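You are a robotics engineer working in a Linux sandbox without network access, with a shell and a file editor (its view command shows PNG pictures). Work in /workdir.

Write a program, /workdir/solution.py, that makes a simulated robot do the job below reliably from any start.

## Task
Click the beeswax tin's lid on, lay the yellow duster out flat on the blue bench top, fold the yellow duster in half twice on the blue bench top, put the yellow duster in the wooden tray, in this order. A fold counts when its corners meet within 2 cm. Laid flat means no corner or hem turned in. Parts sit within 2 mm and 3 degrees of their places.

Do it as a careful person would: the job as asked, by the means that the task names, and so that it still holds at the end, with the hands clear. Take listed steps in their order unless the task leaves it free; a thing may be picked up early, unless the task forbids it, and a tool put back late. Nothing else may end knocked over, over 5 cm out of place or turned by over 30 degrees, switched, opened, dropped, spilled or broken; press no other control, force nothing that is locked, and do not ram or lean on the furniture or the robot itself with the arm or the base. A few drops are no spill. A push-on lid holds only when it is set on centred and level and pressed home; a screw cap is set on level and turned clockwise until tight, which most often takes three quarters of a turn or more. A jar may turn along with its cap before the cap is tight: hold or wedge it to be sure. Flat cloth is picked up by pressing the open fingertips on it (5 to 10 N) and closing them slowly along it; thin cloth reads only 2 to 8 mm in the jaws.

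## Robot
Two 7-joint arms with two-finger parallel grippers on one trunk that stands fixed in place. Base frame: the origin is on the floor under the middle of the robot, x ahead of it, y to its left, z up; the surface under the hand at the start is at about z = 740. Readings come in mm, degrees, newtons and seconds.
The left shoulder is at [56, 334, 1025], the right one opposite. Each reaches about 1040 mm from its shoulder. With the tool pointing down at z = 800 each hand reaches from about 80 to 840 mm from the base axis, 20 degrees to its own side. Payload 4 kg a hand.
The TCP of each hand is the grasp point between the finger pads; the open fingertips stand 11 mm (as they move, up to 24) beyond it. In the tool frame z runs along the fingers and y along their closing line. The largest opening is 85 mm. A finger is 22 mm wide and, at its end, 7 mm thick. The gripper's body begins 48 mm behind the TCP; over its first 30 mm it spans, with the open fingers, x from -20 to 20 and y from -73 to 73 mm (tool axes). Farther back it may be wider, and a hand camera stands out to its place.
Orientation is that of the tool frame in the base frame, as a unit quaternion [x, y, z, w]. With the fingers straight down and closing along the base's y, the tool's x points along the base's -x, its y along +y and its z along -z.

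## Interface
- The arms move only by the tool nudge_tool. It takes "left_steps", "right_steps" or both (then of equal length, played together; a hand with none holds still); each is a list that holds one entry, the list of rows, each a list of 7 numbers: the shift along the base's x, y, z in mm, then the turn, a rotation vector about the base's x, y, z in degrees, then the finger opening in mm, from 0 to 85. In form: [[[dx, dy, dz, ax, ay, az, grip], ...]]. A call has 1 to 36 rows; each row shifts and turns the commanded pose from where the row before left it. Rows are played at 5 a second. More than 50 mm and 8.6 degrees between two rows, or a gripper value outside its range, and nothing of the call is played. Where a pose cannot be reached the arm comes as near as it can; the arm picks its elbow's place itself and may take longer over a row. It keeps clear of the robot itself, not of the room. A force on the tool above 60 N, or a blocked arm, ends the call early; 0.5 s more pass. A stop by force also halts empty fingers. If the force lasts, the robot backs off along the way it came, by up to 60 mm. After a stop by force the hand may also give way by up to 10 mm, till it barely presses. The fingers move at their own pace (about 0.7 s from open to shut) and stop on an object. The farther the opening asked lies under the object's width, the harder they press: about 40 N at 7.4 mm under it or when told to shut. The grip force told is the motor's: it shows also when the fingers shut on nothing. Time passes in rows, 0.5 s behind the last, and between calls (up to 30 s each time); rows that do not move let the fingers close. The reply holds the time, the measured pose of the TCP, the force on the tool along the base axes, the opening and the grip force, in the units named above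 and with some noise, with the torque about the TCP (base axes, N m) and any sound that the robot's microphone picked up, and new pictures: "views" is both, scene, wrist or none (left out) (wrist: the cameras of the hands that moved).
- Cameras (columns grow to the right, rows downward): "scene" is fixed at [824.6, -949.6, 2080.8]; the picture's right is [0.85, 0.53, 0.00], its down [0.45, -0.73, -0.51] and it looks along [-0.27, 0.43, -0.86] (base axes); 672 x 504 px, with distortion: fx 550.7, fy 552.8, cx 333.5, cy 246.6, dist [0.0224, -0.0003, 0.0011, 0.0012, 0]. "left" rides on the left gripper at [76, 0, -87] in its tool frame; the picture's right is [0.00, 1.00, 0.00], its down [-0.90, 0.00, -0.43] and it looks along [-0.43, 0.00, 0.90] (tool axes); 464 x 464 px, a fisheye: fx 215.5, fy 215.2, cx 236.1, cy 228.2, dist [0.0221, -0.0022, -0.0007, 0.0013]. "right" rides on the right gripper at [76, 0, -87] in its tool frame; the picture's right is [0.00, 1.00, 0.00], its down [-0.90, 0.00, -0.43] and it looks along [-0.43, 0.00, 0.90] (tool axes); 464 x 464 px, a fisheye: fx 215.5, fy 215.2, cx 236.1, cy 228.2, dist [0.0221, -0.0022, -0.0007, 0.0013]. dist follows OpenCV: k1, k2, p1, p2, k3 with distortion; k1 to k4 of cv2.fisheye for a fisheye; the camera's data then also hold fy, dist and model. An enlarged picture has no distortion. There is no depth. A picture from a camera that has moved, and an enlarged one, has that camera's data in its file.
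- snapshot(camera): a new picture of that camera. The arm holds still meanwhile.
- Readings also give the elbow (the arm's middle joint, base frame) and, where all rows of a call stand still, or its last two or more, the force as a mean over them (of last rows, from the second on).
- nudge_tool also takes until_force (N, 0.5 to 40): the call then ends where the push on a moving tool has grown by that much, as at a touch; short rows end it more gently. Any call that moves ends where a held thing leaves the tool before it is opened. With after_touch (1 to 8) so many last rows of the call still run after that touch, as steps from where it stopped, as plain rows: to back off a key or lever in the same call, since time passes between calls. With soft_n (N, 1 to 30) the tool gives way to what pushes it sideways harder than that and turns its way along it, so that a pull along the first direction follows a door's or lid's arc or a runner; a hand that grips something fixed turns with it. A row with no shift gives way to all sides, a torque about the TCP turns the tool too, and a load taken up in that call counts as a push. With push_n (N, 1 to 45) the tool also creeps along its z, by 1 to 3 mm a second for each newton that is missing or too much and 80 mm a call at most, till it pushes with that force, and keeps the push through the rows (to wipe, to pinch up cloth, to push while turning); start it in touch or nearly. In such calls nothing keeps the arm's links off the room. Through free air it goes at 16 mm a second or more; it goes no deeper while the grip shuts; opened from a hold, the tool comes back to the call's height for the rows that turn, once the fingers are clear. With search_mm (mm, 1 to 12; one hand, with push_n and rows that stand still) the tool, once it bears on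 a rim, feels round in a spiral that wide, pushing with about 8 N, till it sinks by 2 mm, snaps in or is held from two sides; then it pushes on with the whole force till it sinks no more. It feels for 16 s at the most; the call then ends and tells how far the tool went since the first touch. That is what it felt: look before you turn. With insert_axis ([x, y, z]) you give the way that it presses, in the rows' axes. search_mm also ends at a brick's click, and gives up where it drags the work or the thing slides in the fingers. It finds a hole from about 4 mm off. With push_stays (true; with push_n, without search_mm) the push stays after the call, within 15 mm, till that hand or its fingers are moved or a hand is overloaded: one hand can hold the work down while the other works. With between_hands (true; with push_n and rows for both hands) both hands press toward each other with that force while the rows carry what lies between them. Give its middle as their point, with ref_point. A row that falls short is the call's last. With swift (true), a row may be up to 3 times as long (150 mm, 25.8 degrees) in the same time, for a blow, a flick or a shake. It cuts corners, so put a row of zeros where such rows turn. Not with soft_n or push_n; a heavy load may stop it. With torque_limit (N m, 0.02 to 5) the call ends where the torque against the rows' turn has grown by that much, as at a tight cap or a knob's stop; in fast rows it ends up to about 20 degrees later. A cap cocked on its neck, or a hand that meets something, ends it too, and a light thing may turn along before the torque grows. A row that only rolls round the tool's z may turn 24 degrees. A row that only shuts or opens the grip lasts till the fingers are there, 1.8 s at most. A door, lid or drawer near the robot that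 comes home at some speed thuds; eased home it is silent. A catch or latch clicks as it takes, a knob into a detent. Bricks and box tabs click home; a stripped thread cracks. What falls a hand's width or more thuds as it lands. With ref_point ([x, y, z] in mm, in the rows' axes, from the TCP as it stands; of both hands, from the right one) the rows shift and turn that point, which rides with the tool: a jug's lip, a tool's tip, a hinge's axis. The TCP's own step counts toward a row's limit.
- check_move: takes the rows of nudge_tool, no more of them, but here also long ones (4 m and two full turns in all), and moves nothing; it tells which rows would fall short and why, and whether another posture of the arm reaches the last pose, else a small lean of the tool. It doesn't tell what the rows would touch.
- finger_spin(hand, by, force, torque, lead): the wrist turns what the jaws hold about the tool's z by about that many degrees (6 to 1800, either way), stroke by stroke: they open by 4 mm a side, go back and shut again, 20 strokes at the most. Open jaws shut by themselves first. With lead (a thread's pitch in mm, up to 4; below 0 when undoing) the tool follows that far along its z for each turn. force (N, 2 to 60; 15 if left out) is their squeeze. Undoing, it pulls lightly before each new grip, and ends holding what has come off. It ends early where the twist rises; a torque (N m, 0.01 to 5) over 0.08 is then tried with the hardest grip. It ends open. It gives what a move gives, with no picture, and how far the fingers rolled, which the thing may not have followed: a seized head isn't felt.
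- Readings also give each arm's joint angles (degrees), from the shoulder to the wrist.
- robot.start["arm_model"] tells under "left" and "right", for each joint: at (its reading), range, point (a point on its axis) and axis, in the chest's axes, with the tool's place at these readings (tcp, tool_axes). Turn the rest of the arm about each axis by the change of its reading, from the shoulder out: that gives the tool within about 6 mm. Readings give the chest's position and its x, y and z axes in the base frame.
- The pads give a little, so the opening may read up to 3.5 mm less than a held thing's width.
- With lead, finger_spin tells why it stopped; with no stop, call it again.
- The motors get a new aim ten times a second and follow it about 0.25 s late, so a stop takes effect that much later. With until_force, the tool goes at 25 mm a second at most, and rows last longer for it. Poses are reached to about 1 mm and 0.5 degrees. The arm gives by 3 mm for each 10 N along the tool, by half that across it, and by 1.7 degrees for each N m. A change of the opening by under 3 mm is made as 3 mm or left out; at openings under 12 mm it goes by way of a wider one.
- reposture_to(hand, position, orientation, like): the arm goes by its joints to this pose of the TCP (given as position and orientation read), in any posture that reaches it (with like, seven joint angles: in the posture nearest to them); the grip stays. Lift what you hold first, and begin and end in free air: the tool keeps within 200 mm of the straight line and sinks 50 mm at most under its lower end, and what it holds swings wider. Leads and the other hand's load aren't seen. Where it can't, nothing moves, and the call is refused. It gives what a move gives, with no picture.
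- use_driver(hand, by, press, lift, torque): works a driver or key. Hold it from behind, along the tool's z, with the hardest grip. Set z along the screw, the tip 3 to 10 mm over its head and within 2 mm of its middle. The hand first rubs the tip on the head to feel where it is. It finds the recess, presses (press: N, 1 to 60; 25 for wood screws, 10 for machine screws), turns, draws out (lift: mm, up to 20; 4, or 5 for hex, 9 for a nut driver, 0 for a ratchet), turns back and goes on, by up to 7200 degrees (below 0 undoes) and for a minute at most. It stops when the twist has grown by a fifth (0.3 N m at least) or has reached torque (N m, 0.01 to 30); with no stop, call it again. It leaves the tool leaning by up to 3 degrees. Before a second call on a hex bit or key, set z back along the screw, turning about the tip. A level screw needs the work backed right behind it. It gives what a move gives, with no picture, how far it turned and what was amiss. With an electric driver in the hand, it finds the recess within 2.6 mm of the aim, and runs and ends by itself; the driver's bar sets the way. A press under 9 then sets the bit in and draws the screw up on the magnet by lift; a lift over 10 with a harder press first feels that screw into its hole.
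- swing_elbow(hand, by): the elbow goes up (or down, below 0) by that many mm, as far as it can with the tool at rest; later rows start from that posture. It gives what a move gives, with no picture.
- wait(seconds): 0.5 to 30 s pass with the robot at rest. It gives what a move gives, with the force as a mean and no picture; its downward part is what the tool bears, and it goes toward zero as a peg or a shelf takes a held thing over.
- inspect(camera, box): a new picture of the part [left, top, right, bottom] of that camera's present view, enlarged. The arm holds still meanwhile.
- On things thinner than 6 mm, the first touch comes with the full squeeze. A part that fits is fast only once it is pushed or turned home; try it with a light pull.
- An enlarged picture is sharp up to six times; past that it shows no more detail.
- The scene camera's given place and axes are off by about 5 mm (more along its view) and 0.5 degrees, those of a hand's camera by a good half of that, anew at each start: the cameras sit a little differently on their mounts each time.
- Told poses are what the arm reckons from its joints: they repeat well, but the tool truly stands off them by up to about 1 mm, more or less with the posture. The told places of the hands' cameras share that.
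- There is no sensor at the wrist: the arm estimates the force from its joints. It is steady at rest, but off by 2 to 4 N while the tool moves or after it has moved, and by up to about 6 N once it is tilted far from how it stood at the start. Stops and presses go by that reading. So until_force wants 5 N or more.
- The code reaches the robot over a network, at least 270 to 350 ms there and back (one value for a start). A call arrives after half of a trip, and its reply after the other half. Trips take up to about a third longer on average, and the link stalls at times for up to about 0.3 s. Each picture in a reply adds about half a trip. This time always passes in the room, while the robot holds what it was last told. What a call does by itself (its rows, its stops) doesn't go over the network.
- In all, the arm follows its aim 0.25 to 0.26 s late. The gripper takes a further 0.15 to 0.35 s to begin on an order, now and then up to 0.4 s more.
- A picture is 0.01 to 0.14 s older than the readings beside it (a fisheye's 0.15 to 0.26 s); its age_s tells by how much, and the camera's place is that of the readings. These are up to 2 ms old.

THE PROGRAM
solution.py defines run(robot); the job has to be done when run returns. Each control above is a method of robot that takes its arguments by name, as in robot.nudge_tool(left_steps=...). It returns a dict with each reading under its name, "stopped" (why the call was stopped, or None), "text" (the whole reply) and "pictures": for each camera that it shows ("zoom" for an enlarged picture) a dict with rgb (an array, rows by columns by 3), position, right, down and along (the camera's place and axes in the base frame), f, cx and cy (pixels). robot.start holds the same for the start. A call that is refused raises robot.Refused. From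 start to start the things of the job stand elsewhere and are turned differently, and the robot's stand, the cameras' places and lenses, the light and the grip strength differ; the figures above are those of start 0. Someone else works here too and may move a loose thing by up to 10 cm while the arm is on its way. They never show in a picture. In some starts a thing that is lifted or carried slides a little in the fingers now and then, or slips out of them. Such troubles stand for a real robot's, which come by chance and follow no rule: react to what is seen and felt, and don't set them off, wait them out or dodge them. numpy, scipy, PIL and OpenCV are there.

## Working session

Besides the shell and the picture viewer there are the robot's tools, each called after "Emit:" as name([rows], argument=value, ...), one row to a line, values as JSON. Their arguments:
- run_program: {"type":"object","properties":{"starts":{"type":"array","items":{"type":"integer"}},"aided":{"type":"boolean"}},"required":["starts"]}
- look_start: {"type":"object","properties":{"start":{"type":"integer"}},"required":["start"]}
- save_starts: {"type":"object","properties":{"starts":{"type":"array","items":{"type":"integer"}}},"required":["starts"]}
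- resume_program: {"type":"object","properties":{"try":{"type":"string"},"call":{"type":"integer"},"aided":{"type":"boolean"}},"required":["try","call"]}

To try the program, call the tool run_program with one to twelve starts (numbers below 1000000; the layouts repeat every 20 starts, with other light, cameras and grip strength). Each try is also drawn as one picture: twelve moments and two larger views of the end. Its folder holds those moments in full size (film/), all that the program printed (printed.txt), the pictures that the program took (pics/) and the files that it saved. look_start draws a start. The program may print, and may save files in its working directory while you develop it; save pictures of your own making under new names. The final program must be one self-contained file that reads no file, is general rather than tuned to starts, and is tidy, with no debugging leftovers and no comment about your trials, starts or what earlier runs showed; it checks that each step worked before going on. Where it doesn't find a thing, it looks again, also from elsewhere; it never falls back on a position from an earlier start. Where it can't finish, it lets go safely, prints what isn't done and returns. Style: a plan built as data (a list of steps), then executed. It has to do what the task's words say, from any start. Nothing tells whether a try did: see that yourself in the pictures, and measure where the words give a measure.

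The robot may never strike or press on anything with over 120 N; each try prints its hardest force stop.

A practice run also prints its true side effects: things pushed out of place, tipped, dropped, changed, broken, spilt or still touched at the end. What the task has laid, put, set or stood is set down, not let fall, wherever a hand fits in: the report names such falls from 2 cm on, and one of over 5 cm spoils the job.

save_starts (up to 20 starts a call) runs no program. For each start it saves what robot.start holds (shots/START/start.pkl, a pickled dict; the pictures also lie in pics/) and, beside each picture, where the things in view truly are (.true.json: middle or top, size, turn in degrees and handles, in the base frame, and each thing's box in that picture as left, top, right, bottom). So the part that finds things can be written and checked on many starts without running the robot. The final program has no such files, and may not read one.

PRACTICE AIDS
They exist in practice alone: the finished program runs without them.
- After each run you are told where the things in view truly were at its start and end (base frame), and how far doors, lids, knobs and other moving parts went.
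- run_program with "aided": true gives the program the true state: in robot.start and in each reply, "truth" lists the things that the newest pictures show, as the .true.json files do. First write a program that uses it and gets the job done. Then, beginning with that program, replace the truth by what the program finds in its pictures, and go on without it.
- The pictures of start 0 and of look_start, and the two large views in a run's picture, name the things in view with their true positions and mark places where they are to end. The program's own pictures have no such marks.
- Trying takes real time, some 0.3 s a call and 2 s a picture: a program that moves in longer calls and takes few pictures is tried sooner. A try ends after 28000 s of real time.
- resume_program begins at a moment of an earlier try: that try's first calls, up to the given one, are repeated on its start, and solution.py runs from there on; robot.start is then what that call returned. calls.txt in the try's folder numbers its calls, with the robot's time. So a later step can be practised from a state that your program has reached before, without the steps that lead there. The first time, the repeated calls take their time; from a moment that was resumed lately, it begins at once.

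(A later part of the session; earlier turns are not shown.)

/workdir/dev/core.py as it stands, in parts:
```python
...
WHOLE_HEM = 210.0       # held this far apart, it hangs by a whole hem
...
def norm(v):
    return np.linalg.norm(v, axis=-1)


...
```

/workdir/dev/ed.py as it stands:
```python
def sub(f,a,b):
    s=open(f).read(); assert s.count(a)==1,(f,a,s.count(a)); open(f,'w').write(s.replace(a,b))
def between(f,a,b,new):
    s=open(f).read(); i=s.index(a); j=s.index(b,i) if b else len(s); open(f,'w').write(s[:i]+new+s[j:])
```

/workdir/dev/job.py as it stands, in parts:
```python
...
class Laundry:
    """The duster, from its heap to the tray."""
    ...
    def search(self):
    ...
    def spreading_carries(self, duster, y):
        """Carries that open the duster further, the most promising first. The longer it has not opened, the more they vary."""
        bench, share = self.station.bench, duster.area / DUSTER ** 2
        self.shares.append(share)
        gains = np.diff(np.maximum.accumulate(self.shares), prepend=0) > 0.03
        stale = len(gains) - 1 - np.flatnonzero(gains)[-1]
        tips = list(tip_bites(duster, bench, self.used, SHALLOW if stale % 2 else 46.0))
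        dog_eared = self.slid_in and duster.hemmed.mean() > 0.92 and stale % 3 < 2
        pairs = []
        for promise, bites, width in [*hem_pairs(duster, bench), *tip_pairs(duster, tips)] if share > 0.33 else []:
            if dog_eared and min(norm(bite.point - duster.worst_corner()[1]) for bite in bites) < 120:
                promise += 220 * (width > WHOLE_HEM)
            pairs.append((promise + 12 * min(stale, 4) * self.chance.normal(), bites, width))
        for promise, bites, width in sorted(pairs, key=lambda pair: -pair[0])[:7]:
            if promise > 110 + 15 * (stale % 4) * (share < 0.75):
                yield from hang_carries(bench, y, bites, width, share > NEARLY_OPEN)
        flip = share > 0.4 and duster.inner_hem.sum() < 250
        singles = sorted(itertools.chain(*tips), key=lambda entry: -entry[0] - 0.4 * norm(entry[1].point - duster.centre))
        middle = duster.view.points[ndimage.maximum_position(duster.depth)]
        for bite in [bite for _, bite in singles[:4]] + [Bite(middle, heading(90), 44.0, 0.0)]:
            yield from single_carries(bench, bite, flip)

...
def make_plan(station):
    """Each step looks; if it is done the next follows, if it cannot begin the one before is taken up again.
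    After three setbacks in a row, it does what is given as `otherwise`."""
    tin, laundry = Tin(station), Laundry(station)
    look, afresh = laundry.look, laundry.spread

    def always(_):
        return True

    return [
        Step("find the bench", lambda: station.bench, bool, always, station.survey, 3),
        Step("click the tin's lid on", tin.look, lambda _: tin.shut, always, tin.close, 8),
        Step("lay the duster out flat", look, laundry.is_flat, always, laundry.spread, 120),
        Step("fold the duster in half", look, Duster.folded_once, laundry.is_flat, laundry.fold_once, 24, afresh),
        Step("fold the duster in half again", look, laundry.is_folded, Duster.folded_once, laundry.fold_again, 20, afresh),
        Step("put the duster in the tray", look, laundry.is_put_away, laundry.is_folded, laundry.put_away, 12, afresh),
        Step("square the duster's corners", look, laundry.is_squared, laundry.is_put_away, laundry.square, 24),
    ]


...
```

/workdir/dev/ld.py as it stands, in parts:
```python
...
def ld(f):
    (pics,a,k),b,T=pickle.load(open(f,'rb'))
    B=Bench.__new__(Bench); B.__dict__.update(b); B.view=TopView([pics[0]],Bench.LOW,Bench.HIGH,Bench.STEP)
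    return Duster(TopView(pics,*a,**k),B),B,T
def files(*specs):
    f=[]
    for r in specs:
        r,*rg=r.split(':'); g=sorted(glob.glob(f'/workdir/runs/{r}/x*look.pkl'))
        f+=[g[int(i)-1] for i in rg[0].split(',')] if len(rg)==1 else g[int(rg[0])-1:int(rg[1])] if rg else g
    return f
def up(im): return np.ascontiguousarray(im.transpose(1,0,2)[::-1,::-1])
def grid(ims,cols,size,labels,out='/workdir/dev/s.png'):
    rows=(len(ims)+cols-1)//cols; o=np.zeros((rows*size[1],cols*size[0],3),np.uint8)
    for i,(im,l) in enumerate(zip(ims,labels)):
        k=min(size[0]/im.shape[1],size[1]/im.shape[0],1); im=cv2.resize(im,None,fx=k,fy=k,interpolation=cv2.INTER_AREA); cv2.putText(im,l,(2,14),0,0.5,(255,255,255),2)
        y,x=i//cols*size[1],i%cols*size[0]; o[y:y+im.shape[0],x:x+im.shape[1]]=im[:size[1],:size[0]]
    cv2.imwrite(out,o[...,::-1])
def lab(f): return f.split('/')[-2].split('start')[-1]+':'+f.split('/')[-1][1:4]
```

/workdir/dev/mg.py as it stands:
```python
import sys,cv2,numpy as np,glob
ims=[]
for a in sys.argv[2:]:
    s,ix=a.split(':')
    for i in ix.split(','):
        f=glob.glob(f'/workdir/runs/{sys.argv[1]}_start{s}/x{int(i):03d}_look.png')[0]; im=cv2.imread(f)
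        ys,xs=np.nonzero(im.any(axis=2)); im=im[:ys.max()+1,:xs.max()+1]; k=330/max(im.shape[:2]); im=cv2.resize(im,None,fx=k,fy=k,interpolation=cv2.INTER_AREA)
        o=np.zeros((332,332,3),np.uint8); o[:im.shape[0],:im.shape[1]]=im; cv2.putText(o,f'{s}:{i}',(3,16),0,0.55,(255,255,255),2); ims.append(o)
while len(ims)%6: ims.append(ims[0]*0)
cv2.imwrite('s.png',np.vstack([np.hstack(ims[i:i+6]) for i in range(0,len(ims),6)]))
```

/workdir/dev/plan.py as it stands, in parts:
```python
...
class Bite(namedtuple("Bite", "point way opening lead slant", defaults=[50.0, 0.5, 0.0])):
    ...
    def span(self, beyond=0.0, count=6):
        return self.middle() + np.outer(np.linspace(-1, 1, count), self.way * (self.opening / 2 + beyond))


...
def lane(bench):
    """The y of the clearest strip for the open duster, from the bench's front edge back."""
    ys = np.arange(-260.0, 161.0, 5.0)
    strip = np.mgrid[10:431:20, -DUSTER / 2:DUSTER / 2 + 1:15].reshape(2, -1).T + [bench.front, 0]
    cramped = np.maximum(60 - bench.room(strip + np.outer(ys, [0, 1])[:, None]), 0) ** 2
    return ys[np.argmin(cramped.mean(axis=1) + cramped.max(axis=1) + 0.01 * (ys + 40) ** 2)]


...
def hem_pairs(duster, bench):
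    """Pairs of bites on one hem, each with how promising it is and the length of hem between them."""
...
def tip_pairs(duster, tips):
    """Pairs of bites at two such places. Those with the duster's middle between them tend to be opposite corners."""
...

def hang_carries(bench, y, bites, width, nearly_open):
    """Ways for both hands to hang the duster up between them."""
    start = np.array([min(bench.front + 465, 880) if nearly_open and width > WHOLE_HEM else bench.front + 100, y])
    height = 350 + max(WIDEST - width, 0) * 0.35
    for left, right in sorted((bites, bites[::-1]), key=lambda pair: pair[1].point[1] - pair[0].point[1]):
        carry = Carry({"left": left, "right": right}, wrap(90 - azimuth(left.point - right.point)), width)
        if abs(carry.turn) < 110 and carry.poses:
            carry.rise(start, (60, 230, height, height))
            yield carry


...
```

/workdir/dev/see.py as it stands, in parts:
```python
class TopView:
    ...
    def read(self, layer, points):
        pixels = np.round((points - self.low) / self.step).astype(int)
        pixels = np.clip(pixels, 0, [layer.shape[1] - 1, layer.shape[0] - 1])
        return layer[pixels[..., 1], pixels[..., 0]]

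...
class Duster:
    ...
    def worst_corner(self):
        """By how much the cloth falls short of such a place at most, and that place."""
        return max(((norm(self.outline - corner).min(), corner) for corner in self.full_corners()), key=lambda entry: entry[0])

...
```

View /workdir/dev/s.png

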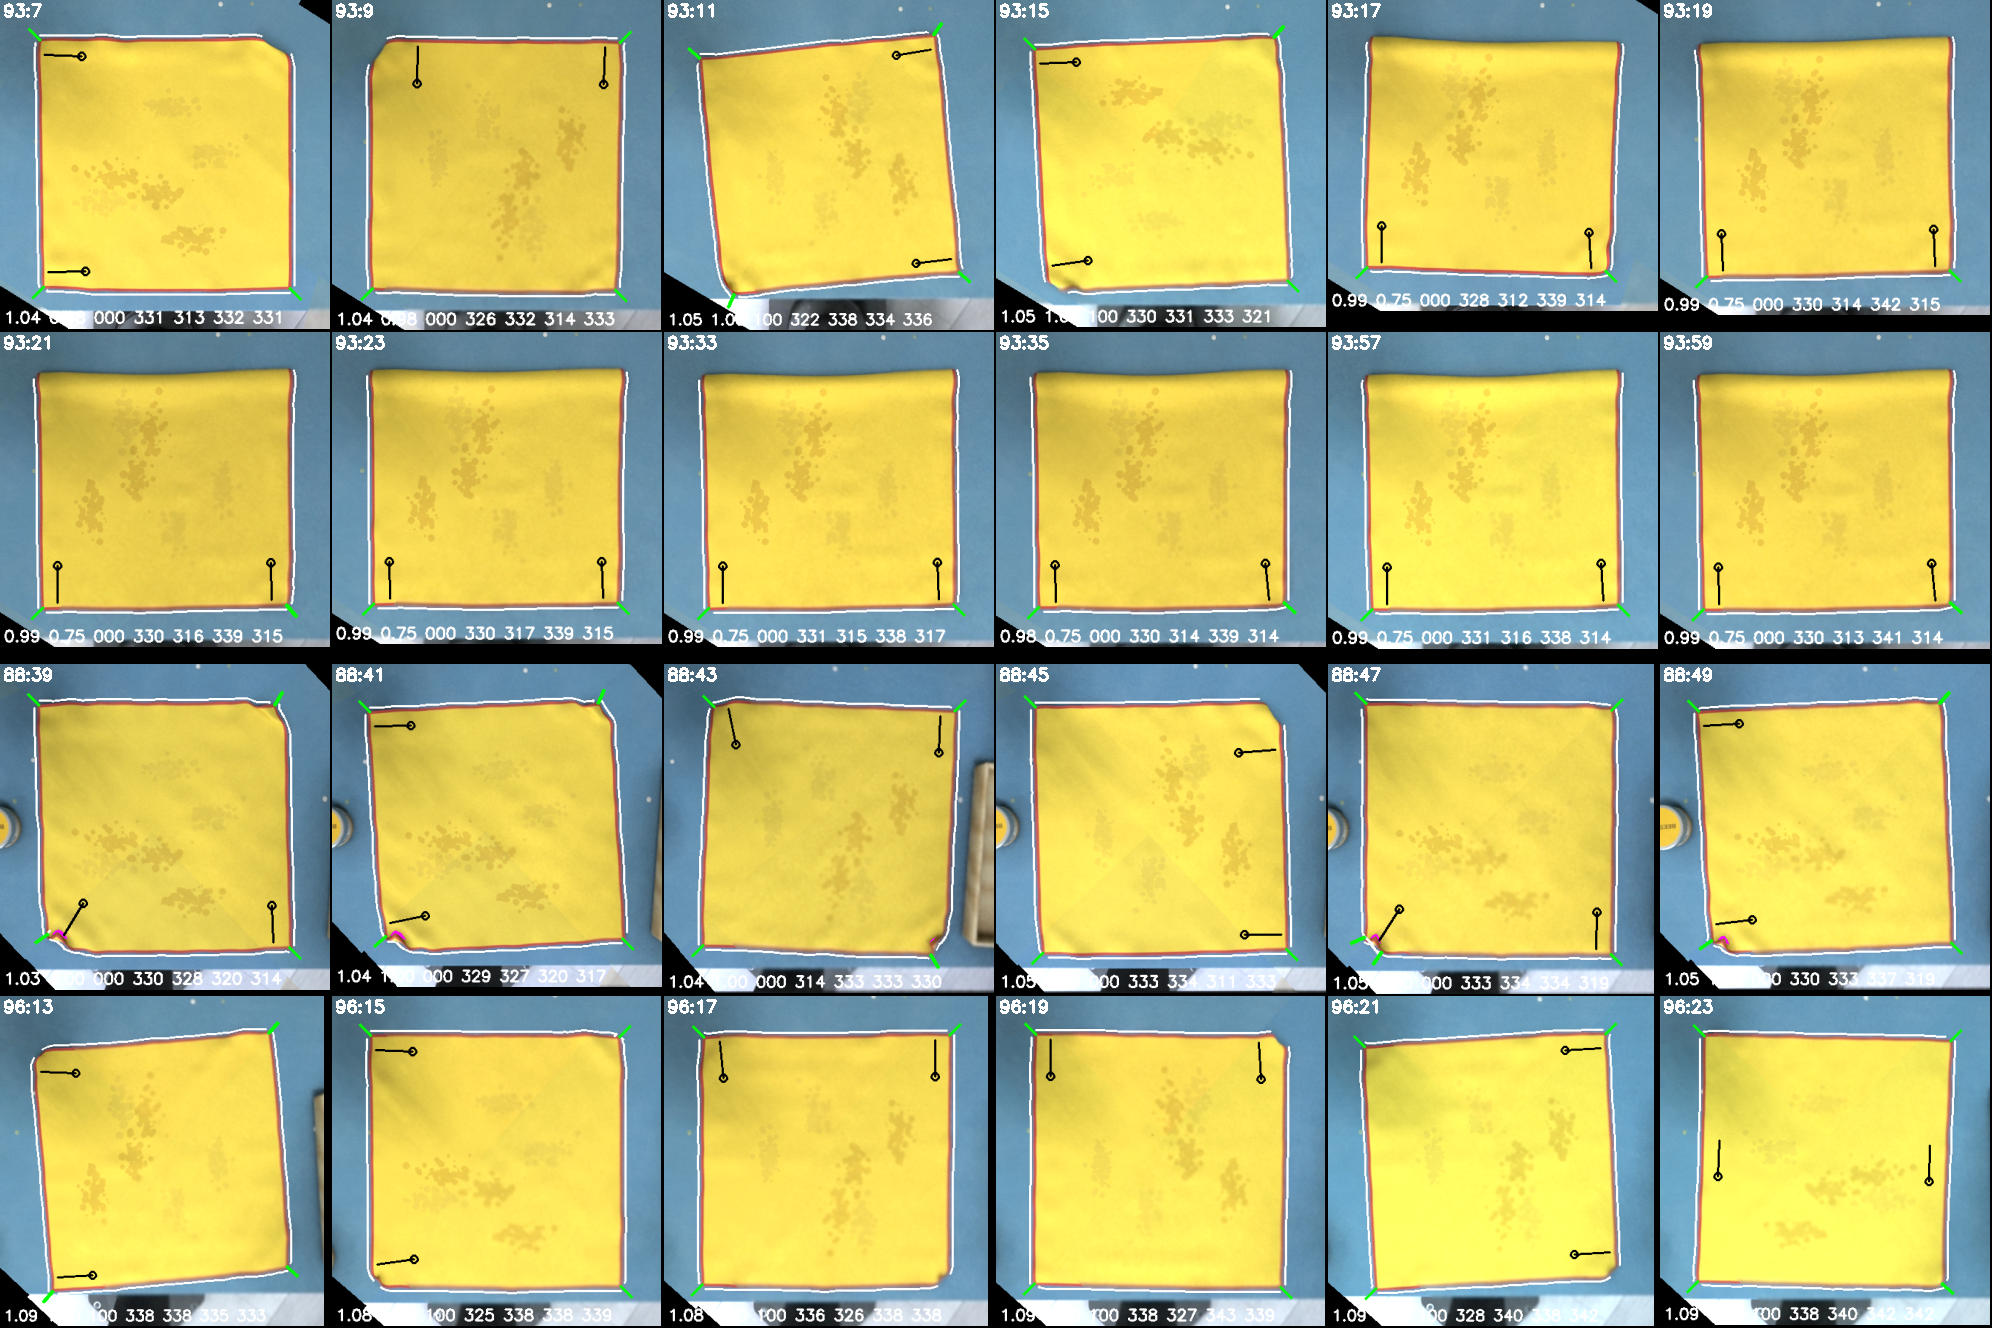

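```bash
cd /workdir/dev; python3 mg.py 055 88:13,14 89:6,7 90:10,11 92:17,18 94:28,29 96:8,9 98:8,9 95:14,15 91:8,9 97:11,12,13 99:31,32 89:40,41,42; cp s.png s1.png; python3 mg.py 054 76:13,14,21,22 77:10,11 81:6,7,17,18 82:6,7,18,19 85:9,10,21,22 86:8,9,21,22 87:13,14; grep -h "put_away\|IN TRAY" /workdir/runs/055_start99/log.txt | head; awk '/SEEN x031/,/SEEN x032/' /workdir/runs/055_start99/log.txt | cut -c1-230
```

```text
   IN TRAY False
   CARRY put_away turn -90 width 0 right bite [566.6 -57.2] az 172 yaw 82 lean [0. 0.] -> [ 581.  -503.9  763. ] yaw -8;
   IN TRAY False
   SEEN x031_look #603 area 0.25 hemmed 0.54 flaps [11] flat 0 once 0 twice 1 [165.6 147.9 162.7 169.1] [ 480.1 -150.   627.9 -147.4  648.6   14.   479.5   15.6]
   SPREAD [(7, 7), (0, 3)] 7
   IN TRAY False
[view_from] t=1187.8 #604 real=4009 l:[400.3, 481.1, 1052.9] F[-1.2, -0.1, 0.0] T[0.08, -0.18, 0.01] g85.1/0.1 r:[504.6, -437.4, 1063.1] F[1.1, 1.5, -1.6] T[-0.17, 0.18, 0.02] g85.1/0.1 [-35  10 -13  95   2  76  -2] [-6 20 11 78 -
   TRAY Tray(centre=array([ 584.8, -476.7]), yaw=-8, match=np.float32(0.8494013)) None
   check: every row is in reach
   CARRY put_away turn -90 width 0 right bite [566.6 -57.2] az 172 yaw 82 lean [0. 0.] -> [ 581.  -503.9  763. ] yaw -8;
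[press_on] t=1191.8 #607 real=4018 l:[400.2, 479.5, 1053.0] F[-1.2, 1.5, 0.0] T[-0.08, -0.1, 0.12] g85.1/0.1 r:[606.6, -61.2, 794.7] F[1.6, 1.3, -1.8] T[0.04, 0.31, -0.07] g80.3/0.1 [-35  10 -13  95   2  76  -2] [ 20  55 -13  67  
   MOVED? False
[press_on] t=1195.5 #609 real=4030 l:[400.7, 480.4, 1053.1] F[-1.2, 0.3, 0.0] T[-0.06, -0.11, 0.09] g85.1/0.0 r:[606.3, -62.9, 757.7] F[0.7, 0.2, -0.3] T[0.12, 0.1, -0.17] g80.3/0.1 [-35  10 -13  95   2  76  -2] [ 20  58 -13  68  
[press_on] t=1197.5 #610 real=4042 l:[400.5, 480.5, 1053.2] F[-1.3, 0.3, 0.2] T[-0.06, -0.12, 0.09] g85.1/0.0 r:[607.1, -62.8, 755.3] F[-2.1, -1.0, 7.5] T[0.13, 0.36, -0.03] g81.3/3.4 [-35  10 -13  95   2  76  -2] [ 20  59 -13  68
[pinch] t=1200.6 #611 real=4065 l:[400.4, 480.5, 1053.2] F[-1.0, 0.6, 0.3] T[-0.07, -0.09, 0.09] g85.1/0.1 r:[570.1, -56.7, 762.2] F[2.0, -0.4, 12.2] T[-0.13, 0.22, 0.01] g44.8/4.4 [-35  10 -13  95   2  76  -2] [ 22  54 -13  77  1
[pinch] t=1202.7 #612 real=4082 l:[400.3, 480.5, 1053.2] F[-1.5, 0.5, 0.4] T[-0.06, -0.15, 0.14] g85.1/0.0 r:[568.8, -57.9, 767.5] F[-0.5, -1.9, 13.1] T[0.12, 0.3, -0.09] g6.1/17.4 [-35  10 -13  95   2  76  -2] [ 21  54 -13  77  1
[pinch] t=1204.5 #613 real=4094 l:[400.6, 480.5, 1053.2] F[-1.5, 0.7, 0.6] T[-0.11, -0.1, 0.19] g85.1/0.0 r:[567.6, -58.0, 768.1] F[0.1, -0.4, 2.2] T[0.13, 0.21, -0.16] g4.8/40.6 [-35  10 -13  95   2  76  -2] [ 21  54 -13  77  13 
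   LAY other
[follow] t=1209.0 #614 real=4145 l:[400.7, 480.4, 1053.1] F[-0.9, 0.5, 1.1] T[-0.07, -0.17, 0.12] g85.1/0.1 r:[578.7, -512.3, 781.6] F[1.0, 0.7, -0.5] T[-0.06, 0.21, 0.15] g4.8/40.4 [-35  10 -13  94   2  76  -2] [-33  54  -4  76 -
[set_down] t=1210.4 #615 real=4158 l:[400.6, 480.5, 1053.1] F[-0.7, 0.2, 0.8] T[-0.04, -0.17, 0.14] g85.1/0.0 r:[578.9, -512.4, 781.9] F[0.7, -0.2, -0.8] T[0.21, 0.13, 0.06] g24.8/0.0 [-35  10 -13  95   2  76  -2] [-33  54  -4  76
[set_down] t=1211.9 #616 real=4169 l:[400.7, 480.4, 1053.1] F[-0.8, 0.3, 0.9] T[-0.05, -0.18, 0.14] g85.1/0.0 r:[573.5, -545.6, 791.0] F[0.5, 0.9, -0.4] T[0.1, 0.04, 0.01] g24.8/0.0 [-35  10 -13  95   2  76  -2] [-36  55  -4  72 -
[set_down] t=1213.1 #617 real=4176 l:[400.7, 480.4, 1053.1] F[-1.0, 0.5, 0.6] T[-0.1, -0.18, 0.13] g85.1/0.1 r:[573.8, -546.6, 871.7] F[0.9, 0.9, -0.2] T[-0.02, 0.15, -0.04] g24.8/0.3 [-35  10 -13  95   2  76  -2] [-36  49  -4  68
[view_from] t=1215.7 #618 real=4194 l:[399.6, 478.6, 1052.9] F[-1.0, 0.7, 0.7] T[0.02, 0.01, -0.07] g85.1/0.1 r:[511.6, -455.6, 1061.5] F[-1.2, 0.4, 0.6] T[0.17, -0.15, -0.09] g85.1/0.1 [-35  10 -13  95   2  76  -2] [-14  22   4  
   SEEN x032_look #620 area 0.15 hemmed 0.60 flaps [] flat 0 once 0 twice 0 [ 82.1 162.4 128.2 164.1] [ 454.8 -554.3  612.6 -592.6  635.6 -466.5  471.7 -473.9]
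```

View /workdir/dev/s1.png

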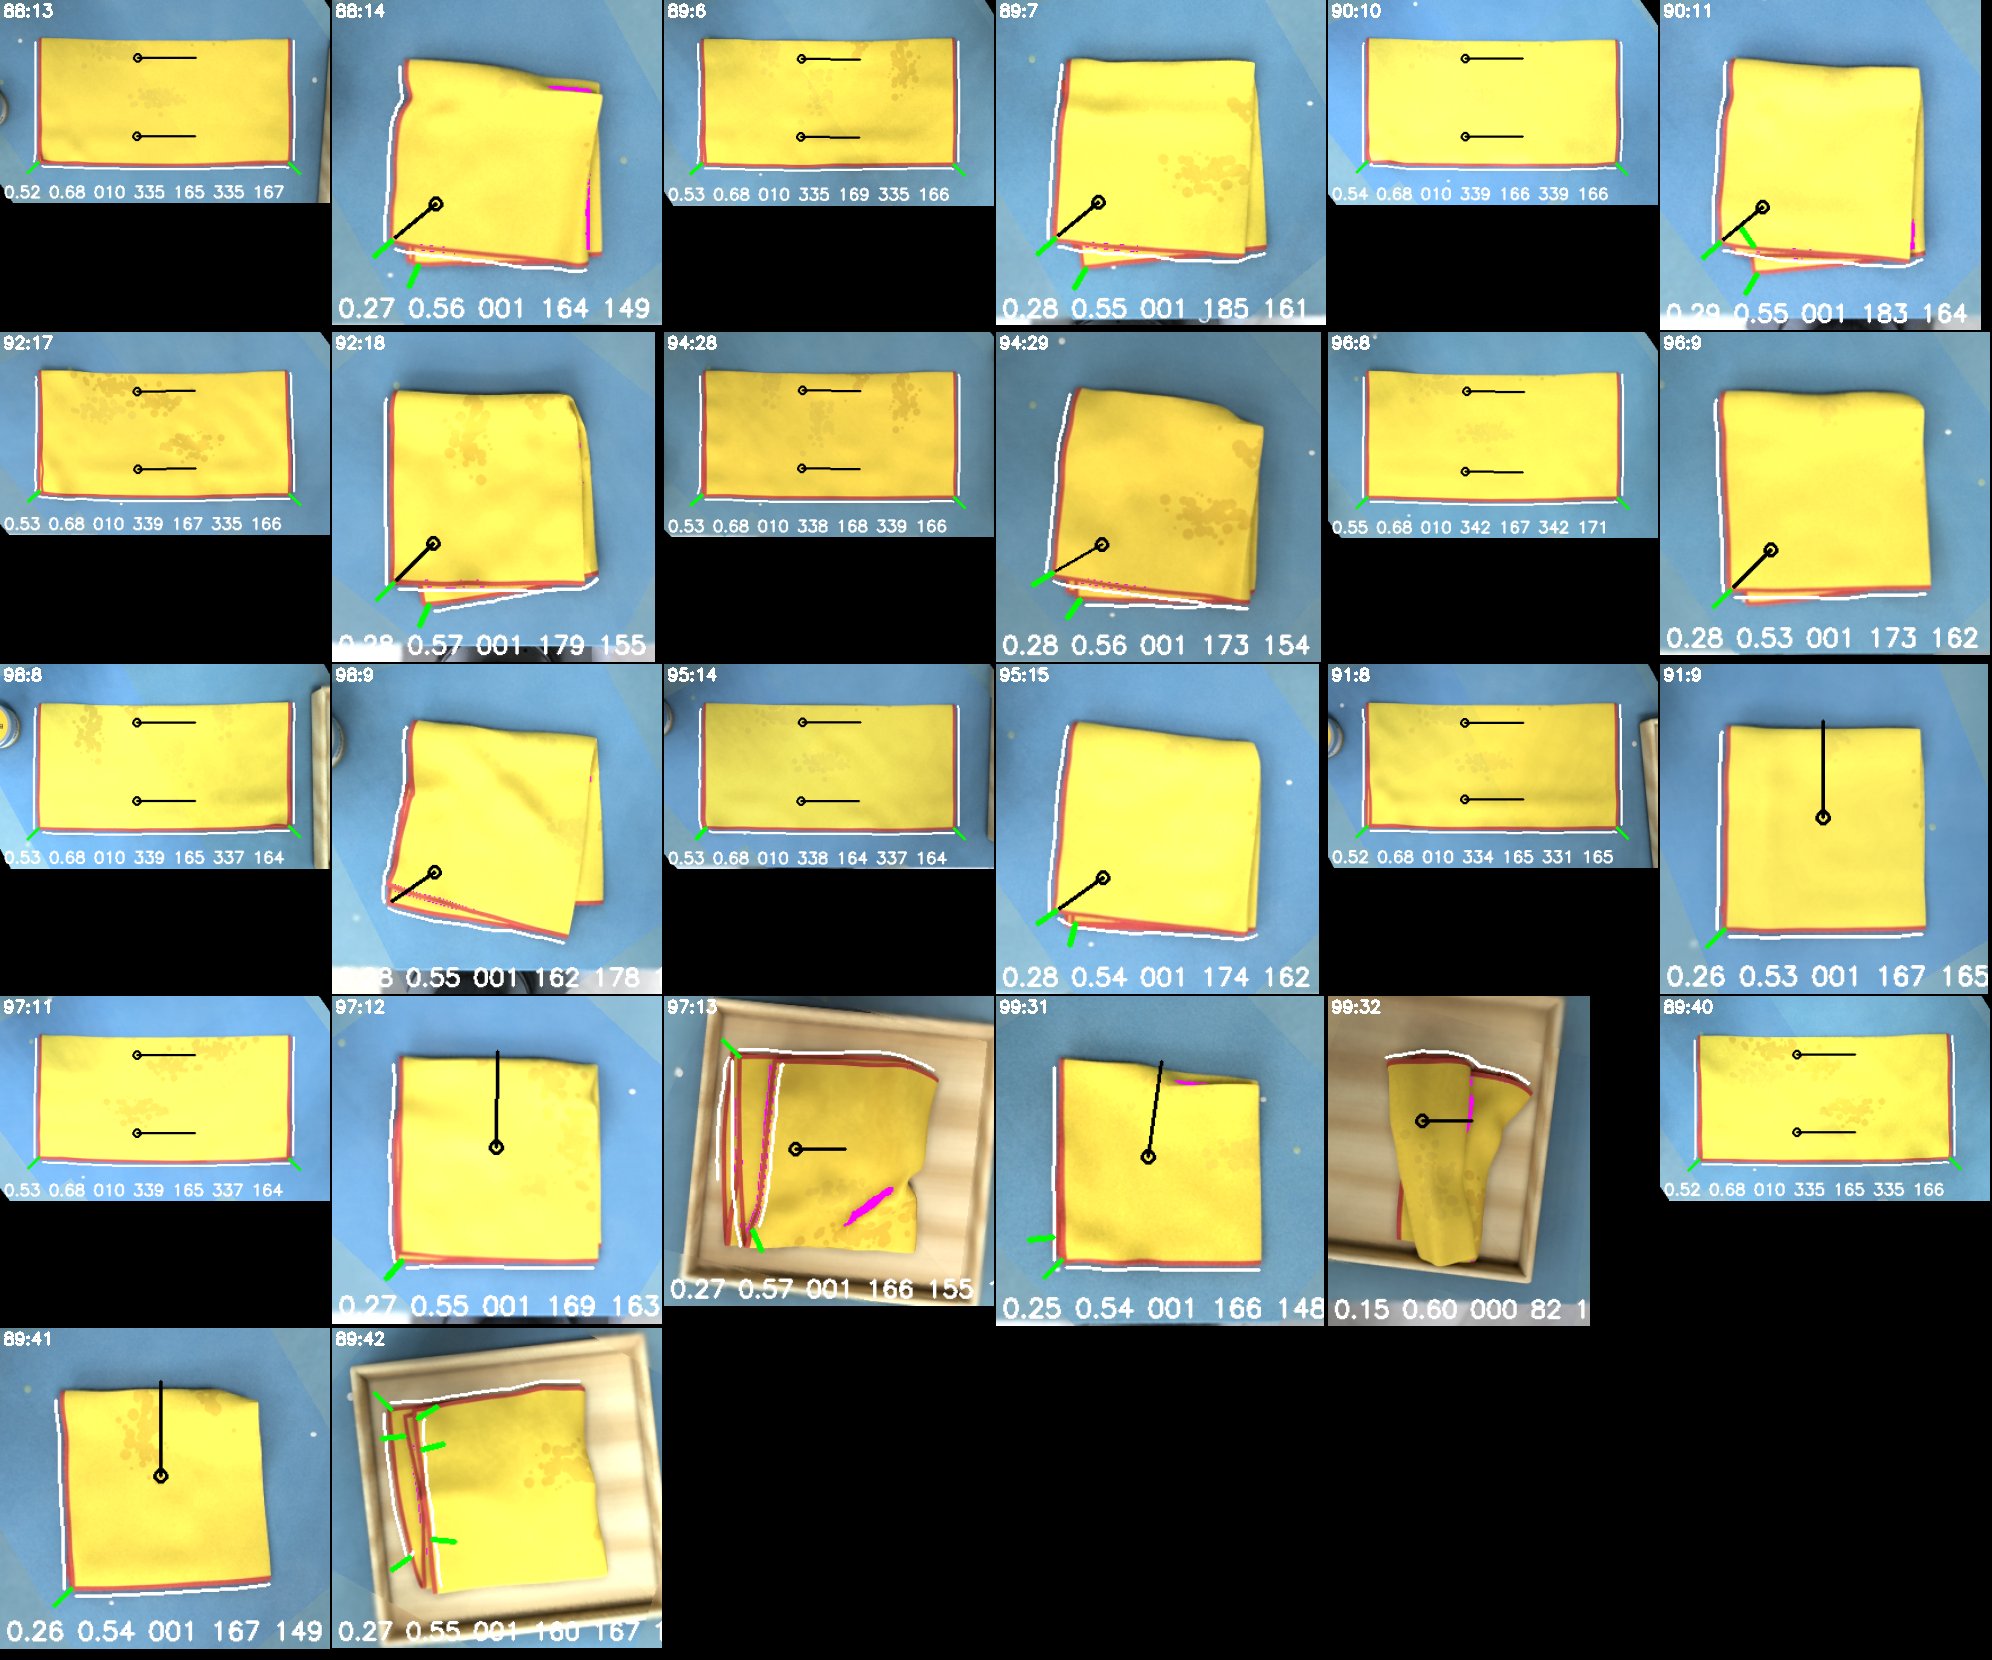

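View /workdir/dev/s.png

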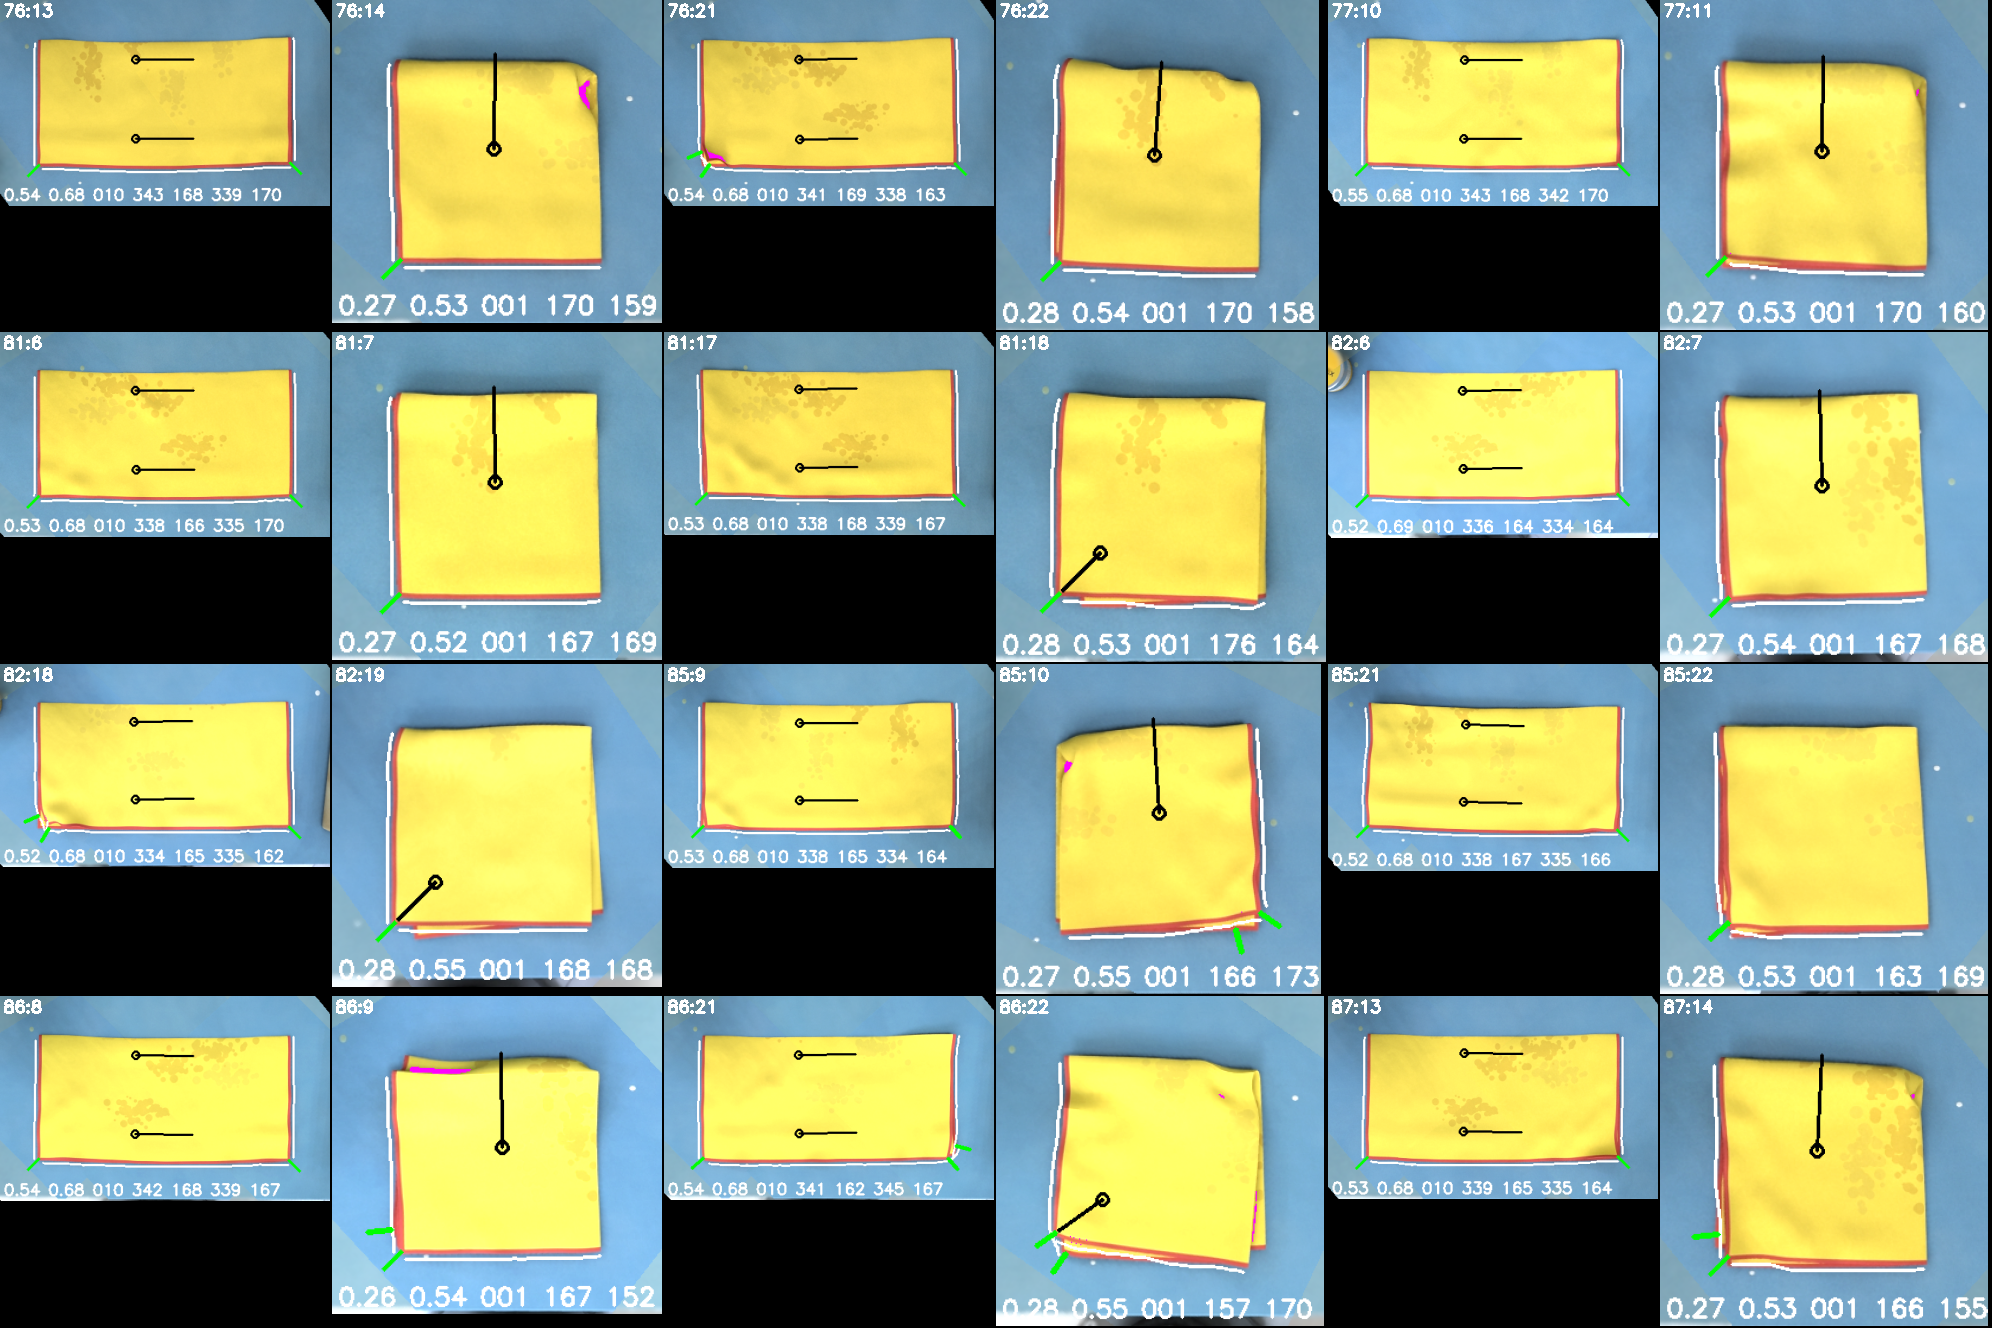

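```bash
cd /workdir/dev; cat > t61.py <<'E'
import re,glob,pickle,numpy as np
np.set_printoptions(precision=0,suppress=True,linewidth=200)
for run in ('045','046','047','048','049','050','051','052','053','054'):
  R=[]
  for r in sorted(glob.glob(f'/workdir/runs/{run}_start*')):
    try: L=open(r+'/log.txt').read().split('\n')
    except: continue
    cur=None;kind=None;n=0;C=None;pend=None
    for l in L:
        m=re.search(r'cloth (\[\[.*\]\]) top',l)
        if m and seen:
            c=np.array(eval(m[1]),float)
            if kind=='fold_again':
                n+=1; low=np.argsort(C[:,1]*np.sign(turn))[:2]; top=[i for i in range(4) if i not in low]
                d=c[low].mean(0)-c[top].mean(0); spread=max(np.linalg.norm(a-b) for a in c for b in c)
                R.append((d[0],d[1]*np.sign(turn),spread)); print(run,r[-2:],'n',n,'turn',turn,'lower short dx %.0f  top toward hem dy %.0f  spread %.0f'%R[-1],'in-half',np.linalg.norm(c[low[0]]-c[low[1]]).round(),np.linalg.norm(c[top[0]]-c[top[1]]).round(),info)
            kind=None; C=c
        seen='SEEN' in l
        m=re.search(r'CARRY (\w+) turn (\S+)',l)
        if m: kind=m[1]; turn=float(m[2]); info=' '.join(re.findall(r'lean (\[.*?\])',l))
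        if 'SETBACK' in l: kind=None
  if R: print('==',run,'median',np.median(R,axis=0),len(R))
E
python3 t61.py; for i in 7 8 9 10 11; do grep -h "ends, 7\|ends, 8\|ends, 6" old$i/plan.py; done
```

```text
045 41 n 1 turn -90.0 lower short dx 6  top toward hem dy -2  spread 18 in-half 11.0 16.0 [32.  -0.1] [ 0. -0.]
045 42 n 1 turn -90.0 lower short dx -5  top toward hem dy 18  spread 30 in-half 28.0 2.0 [30.   0.2] [0. 0.]
045 43 n 1 turn -90.0 lower short dx 2  top toward hem dy -2  spread 18 in-half 18.0 13.0 [30.  -0.3] [ 0. -0.]
045 44 n 1 turn -90.0 lower short dx 10  top toward hem dy 0  spread 21 in-half 10.0 14.0 [30.  0.] [0. 0.]
045 45 n 1 turn -90.0 lower short dx -6  top toward hem dy 16  spread 27 in-half 21.0 7.0 [30.  0.] [0. 0.]
045 46 n 1 turn 90.0 lower short dx 7  top toward hem dy 2  spread 11 in-half 7.0 2.0 [ 0. -0.] [30.  -0.3]
045 47 n 1 turn -90.0 lower short dx 10  top toward hem dy -0  spread 99 in-half 99.0 85.0 [30.   0.2] [0. 0.]
045 49 n 1 turn -91.0 lower short dx 2  top toward hem dy 30  spread 34 in-half 2.0 6.0 [32.   0.4] [0. 0.]
045 50 n 1 turn -90.0 lower short dx -5  top toward hem dy 8  spread 21 in-half 6.0 19.0 [30.   0.2] [0. 0.]
045 51 n 1 turn -90.0 lower short dx 7  top toward hem dy -11  spread 105 in-half 95.0 89.0 [32.  -0.2] [ 0. -0.]
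== 045 median [ 4.  1. 24.] 10
046 52 n 1 turn -90.0 lower short dx 5  top toward hem dy -4  spread 13 in-half 6.0 10.0 [30.  -0.2] [ 0. -0.]
046 53 n 1 turn -90.0 lower short dx -13  top toward hem dy 10  spread 63 in-half 63.0 20.0 [30.  0.] [0. 0.]
046 54 n 1 turn -90.0 lower short dx -6  top toward hem dy 16  spread 44 in-half 44.0 1.0 [32.  -0.1] [ 0. -0.]
046 54 n 2 turn -90.0 lower short dx -6  top toward hem dy 12  spread 30 in-half 29.0 12.0 [32.  -0.1] [ 0. -0.]
046 56 n 1 turn -90.0 lower short dx -4  top toward hem dy 6  spread 29 in-half 7.0 29.0 [30.   0.2] [0. 0.]
046 57 n 1 turn -90.0 lower short dx 4  top toward hem dy 1  spread 11 in-half 11.0 5.0 [30.  -0.1] [ 0. -0.]
046 58 n 1 turn -90.0 lower short dx 4  top toward hem dy -0  spread 16 in-half 13.0 11.0 [30. -0.] [ 0. -0.]
046 61 n 1 turn -89.0 lower short dx 12  top toward hem dy -6  spread 23 in-half 21.0 2.0 [30.  -0.5] [ 0. -0.]
046 62 n 1 turn -90.0 lower short dx 14  top toward hem dy 9  spread 19 in-half 6.0 7.0 [32.  -0.1] [ 0. -0.]
046 63 n 1 turn -90.0 lower short dx 14  top toward hem dy -15  spread 33 in-half 8.0 32.0 [32.  -0.3] [ 0. -0.]
== 046 median [ 4.  4. 26.] 10
047 66 n 1 turn -90.0 lower short dx 17  top toward hem dy -9  spread 28 in-half 15.0 4.0 [32.  -0.3] [ 0. -0.]
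047 67 n 1 turn -89.0 lower short dx 10  top toward hem dy -38  spread 43 in-half 8.0 2.0 [30.  -0.7] [ 0. -0.]
047 69 n 1 turn -89.0 lower short dx 13  top toward hem dy -2  spread 19 in-half 7.0 11.0 [30.  -0.3] [ 0. -0.]
047 70 n 1 turn -90.0 lower short dx 28  top toward hem dy -1  spread 76 in-half 76.0 30.0 [32.  0.] [0. 0.]
047 70 n 2 turn -90.0 lower short dx 9  top toward hem dy 2  spread 16 in-half 9.0 12.0 [30. -0.] [ 0. -0.]
047 71 n 1 turn -90.0 lower short dx -4  top toward hem dy -0  spread 16 in-half 10.0 16.0 [32.  -0.1] [ 0. -0.]
047 72 n 1 turn -89.0 lower short dx 7  top toward hem dy 2  spread 18 in-half 9.0 12.0 [30.  -0.5] [ 0. -0.]
047 73 n 1 turn -90.0 lower short dx 12  top toward hem dy -12  spread 34 in-half 21.0 16.0 [32.   0.1] [0. 0.]
047 74 n 1 turn -91.0 lower short dx -4  top toward hem dy 2  spread 20 in-half 10.0 19.0 [32.   0.5] [0. 0.]
== 047 median [10. -1. 20.] 9
054 76 n 1 turn -90.0 lower short dx 9  top toward hem dy -2  spread 14 in-half 7.0 3.0 [30.  0.] [0. 0.]
054 76 n 2 turn -91.0 lower short dx 16  top toward hem dy -8  spread 29 in-half 19.0 5.0 [30.   0.3] [0. 0.]
054 77 n 1 turn -90.0 lower short dx 2  top toward hem dy -2  spread 14 in-half 4.0 14.0 [30.  -0.2] [ 0. -0.]
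054 78 n 1 turn -89.0 lower short dx 12  top toward hem dy -34  spread 43 in-half 6.0 10.0 [30.  -0.3] [ 0. -0.]
054 78 n 2 turn -90.0 lower short dx 9  top toward hem dy 4  spread 16 in-half 5.0 3.0 [32.   0.1] [0. 0.]
054 81 n 1 turn -90.0 lower short dx 5  top toward hem dy -0  spread 10 in-half 10.0 3.0 [30.  0.] [0. 0.]
054 81 n 2 turn -91.0 lower short dx -2  top toward hem dy 12  spread 24 in-half 24.0 9.0 [32.   0.4] [0. 0.]
054 82 n 1 turn -91.0 lower short dx 18  top toward hem dy -8  spread 22 in-half 6.0 4.0 [30.   0.3] [0. 0.]
054 82 n 2 turn -91.0 lower short dx -2  top toward hem dy 14  spread 24 in-half 24.0 5.0 [30.   0.4] [0. 0.]
054 83 n 1 turn -90.0 lower short dx 4  top toward hem dy 2  spread 13 in-half 11.0 9.0 [30.   0.1] [0. 0.]
054 83 n 2 turn -90.0 lower short dx -13  top toward hem dy -30  spread 76 in-half 22.0 76.0 [32.  -0.1] [ 0. -0.]
054 85 n 1 turn 90.0 lower short dx 4  top toward hem dy 6  spread 17 in-half 14.0 15.0 [0. 0.] [32.   0.1]
054 85 n 2 turn -88.0 lower short dx 17  top toward hem dy -10  spread 26 in-half 4.0 10.0 [30.  -0.9] [ 0. -0.]
054 86 n 1 turn -89.0 lower short dx 8  top toward hem dy -6  spread 19 in-half 12.0 5.0 [32.  -0.4] [ 0. -0.]
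054 86 n 2 turn -91.0 lower short dx -3  top toward hem dy 12  spread 21 in-half 5.0 17.0 [30.   0.3] [0. 0.]
054 87 n 1 turn -89.0 lower short dx 12  top toward hem dy -12  spread 26 in-half 3.0 19.0 [30.  -0.3] [ 0. -0.]
054 87 n 2 turn -93.0 lower short dx 22  top toward hem dy -12  spread 33 in-half 2.0 17.0 [30.   1.3] [0. 0.]
== 054 median [ 8. -2. 22.] 17
    yield from fold_carries(duster, bench, ends, 78.0, [(23, 0), (40, 30)], goal)
    yield from fold_carries(duster, bench, ends, 78.0, [(23, 0), (40, 30)], goal)
    yield from fold_carries(duster, bench, ends, 78.0, [(23, 0), (40, 30)], goal)
    yield from fold_carries(duster, bench, ends, 78.0, [(23, 0), (40, 30)], goal, 2.5)
```

```bash
cd /workdir/dev; python3 - <<'E'
from ed import *
sub('plan.py',"goal, 2.5)","goal, 1.0)")
sub('plan.py','''def hang_carries(''','''def mending(duster, bites, stale):
    """What a wide hold is worth besides, when the duster has lain all but flat for `stale` moves. Mostly it should
    take the corner or hem that is still turned in, and not the nearest hem, by which the duster has just hung."""
    points = np.array([bite.point for bite in bites])
    if duster.hemmed.mean() > 0.92:
        worth = 220 * (stale % 3 < 2 and norm(points - duster.worst_corner()[1]).min() < 120)
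    else:
        worth = 330 * (stale % 2 == 1 and norm(points[:, None] - duster.outline[~duster.hemmed]).min(axis=1).max() < 70)
    return worth - 150 * (stale > 0 and points[:, 0].max() < duster.centre[0] - 60)


def hang_carries(''')
sub('job.py','''        dog_eared = self.slid_in and duster.hemmed.mean() > 0.92 and stale % 3 < 2
        pairs = []
        for promise, bites, width in [*hem_pairs(duster, bench), *tip_pairs(duster, tips)] if share > 0.33 else []:
            if dog_eared and min(norm(bite.point - duster.worst_corner()[1]) for bite in bites) < 120:
                promise += 220 * (width > WHOLE_HEM)
            pairs.append((promise + 12 * min(stale, 4) * self.chance.normal(), bites, width))
''','''        pairs = []
        if self.slid_in and stale > 8:
            self.shares = []    # nothing mends it, so one hand gathers it up to begin afresh
        elif share > 0.33:
            for promise, bites, width in [*hem_pairs(duster, bench), *tip_pairs(duster, tips)]:
                if self.slid_in and width > WHOLE_HEM:
                    promise += mending(duster, bites, stale)
                pairs.append((promise + 12 * min(stale, 4) * self.chance.normal(), bites, width))
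''')
sub('job.py',"laundry.spread, 120)","laundry.spread, 200)")
E
./mk.sh core.py see.py plan.py job.py; cat > t62.py <<'E'
from ld import *
class St: pass
ims=[];Ls=[]
for f,k in [(f,k) for f in files('055_start93:17,35') for k in (0,1,2,3,4,9)]+[(f,k) for f in files('055_start88:39,45','055_start96:15','055_start94:19') for k in (1,2,9)]:
    D,B,_=ld(f); s=St(); s.bench=B; L=Laundry(s); L.slid_in=True; L.shares=[1.05]*k; L.chance=np.random.default_rng(k)
    c=next(L.spreading_carries(D,lane(B))); im=D.view.rgb.copy(); px=lambda p:tuple(int(a) for a in np.round(p-D.view.low))
    for b in c.bites.values(): cv2.line(im,px(b.span()[0]),px(b.span()[-1]),(0,0,0),4)
    ims.append(up(im)); Ls.append(f'{lab(f)} stale {k} w{c.width or 0:.0f} t{c.turn:.0f}')
grid(ims,6,(270,270),Ls)
E
python3 t62.py; python3 - <<'E'
import re
for s in (88,93,97):
    T=[(float(a),float(b)) for a,b in re.findall(r' t=([\d.]+) #\d+ real=(\d+)',open(f'/workdir/runs/055_start{s}/log.txt').read())]
    print(s,[(int(next(a for a,b in T if a>x)),int((next(b for a,b in T if a>x)-T[0][1])%10000)) for x in (400,700,800,900,1700)])
E
```

```text
88 [(402, 1314), (700, 2768), (800, 3194), (900, 3586), (1700, 6187)]
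93 [(400, 1314), (700, 2611), (803, 2946), (901, 3301), (1700, 5931)]
97 [(401, 1345), (705, 2799), (802, 3195), (900, 3580), (1700, 6321)]
```

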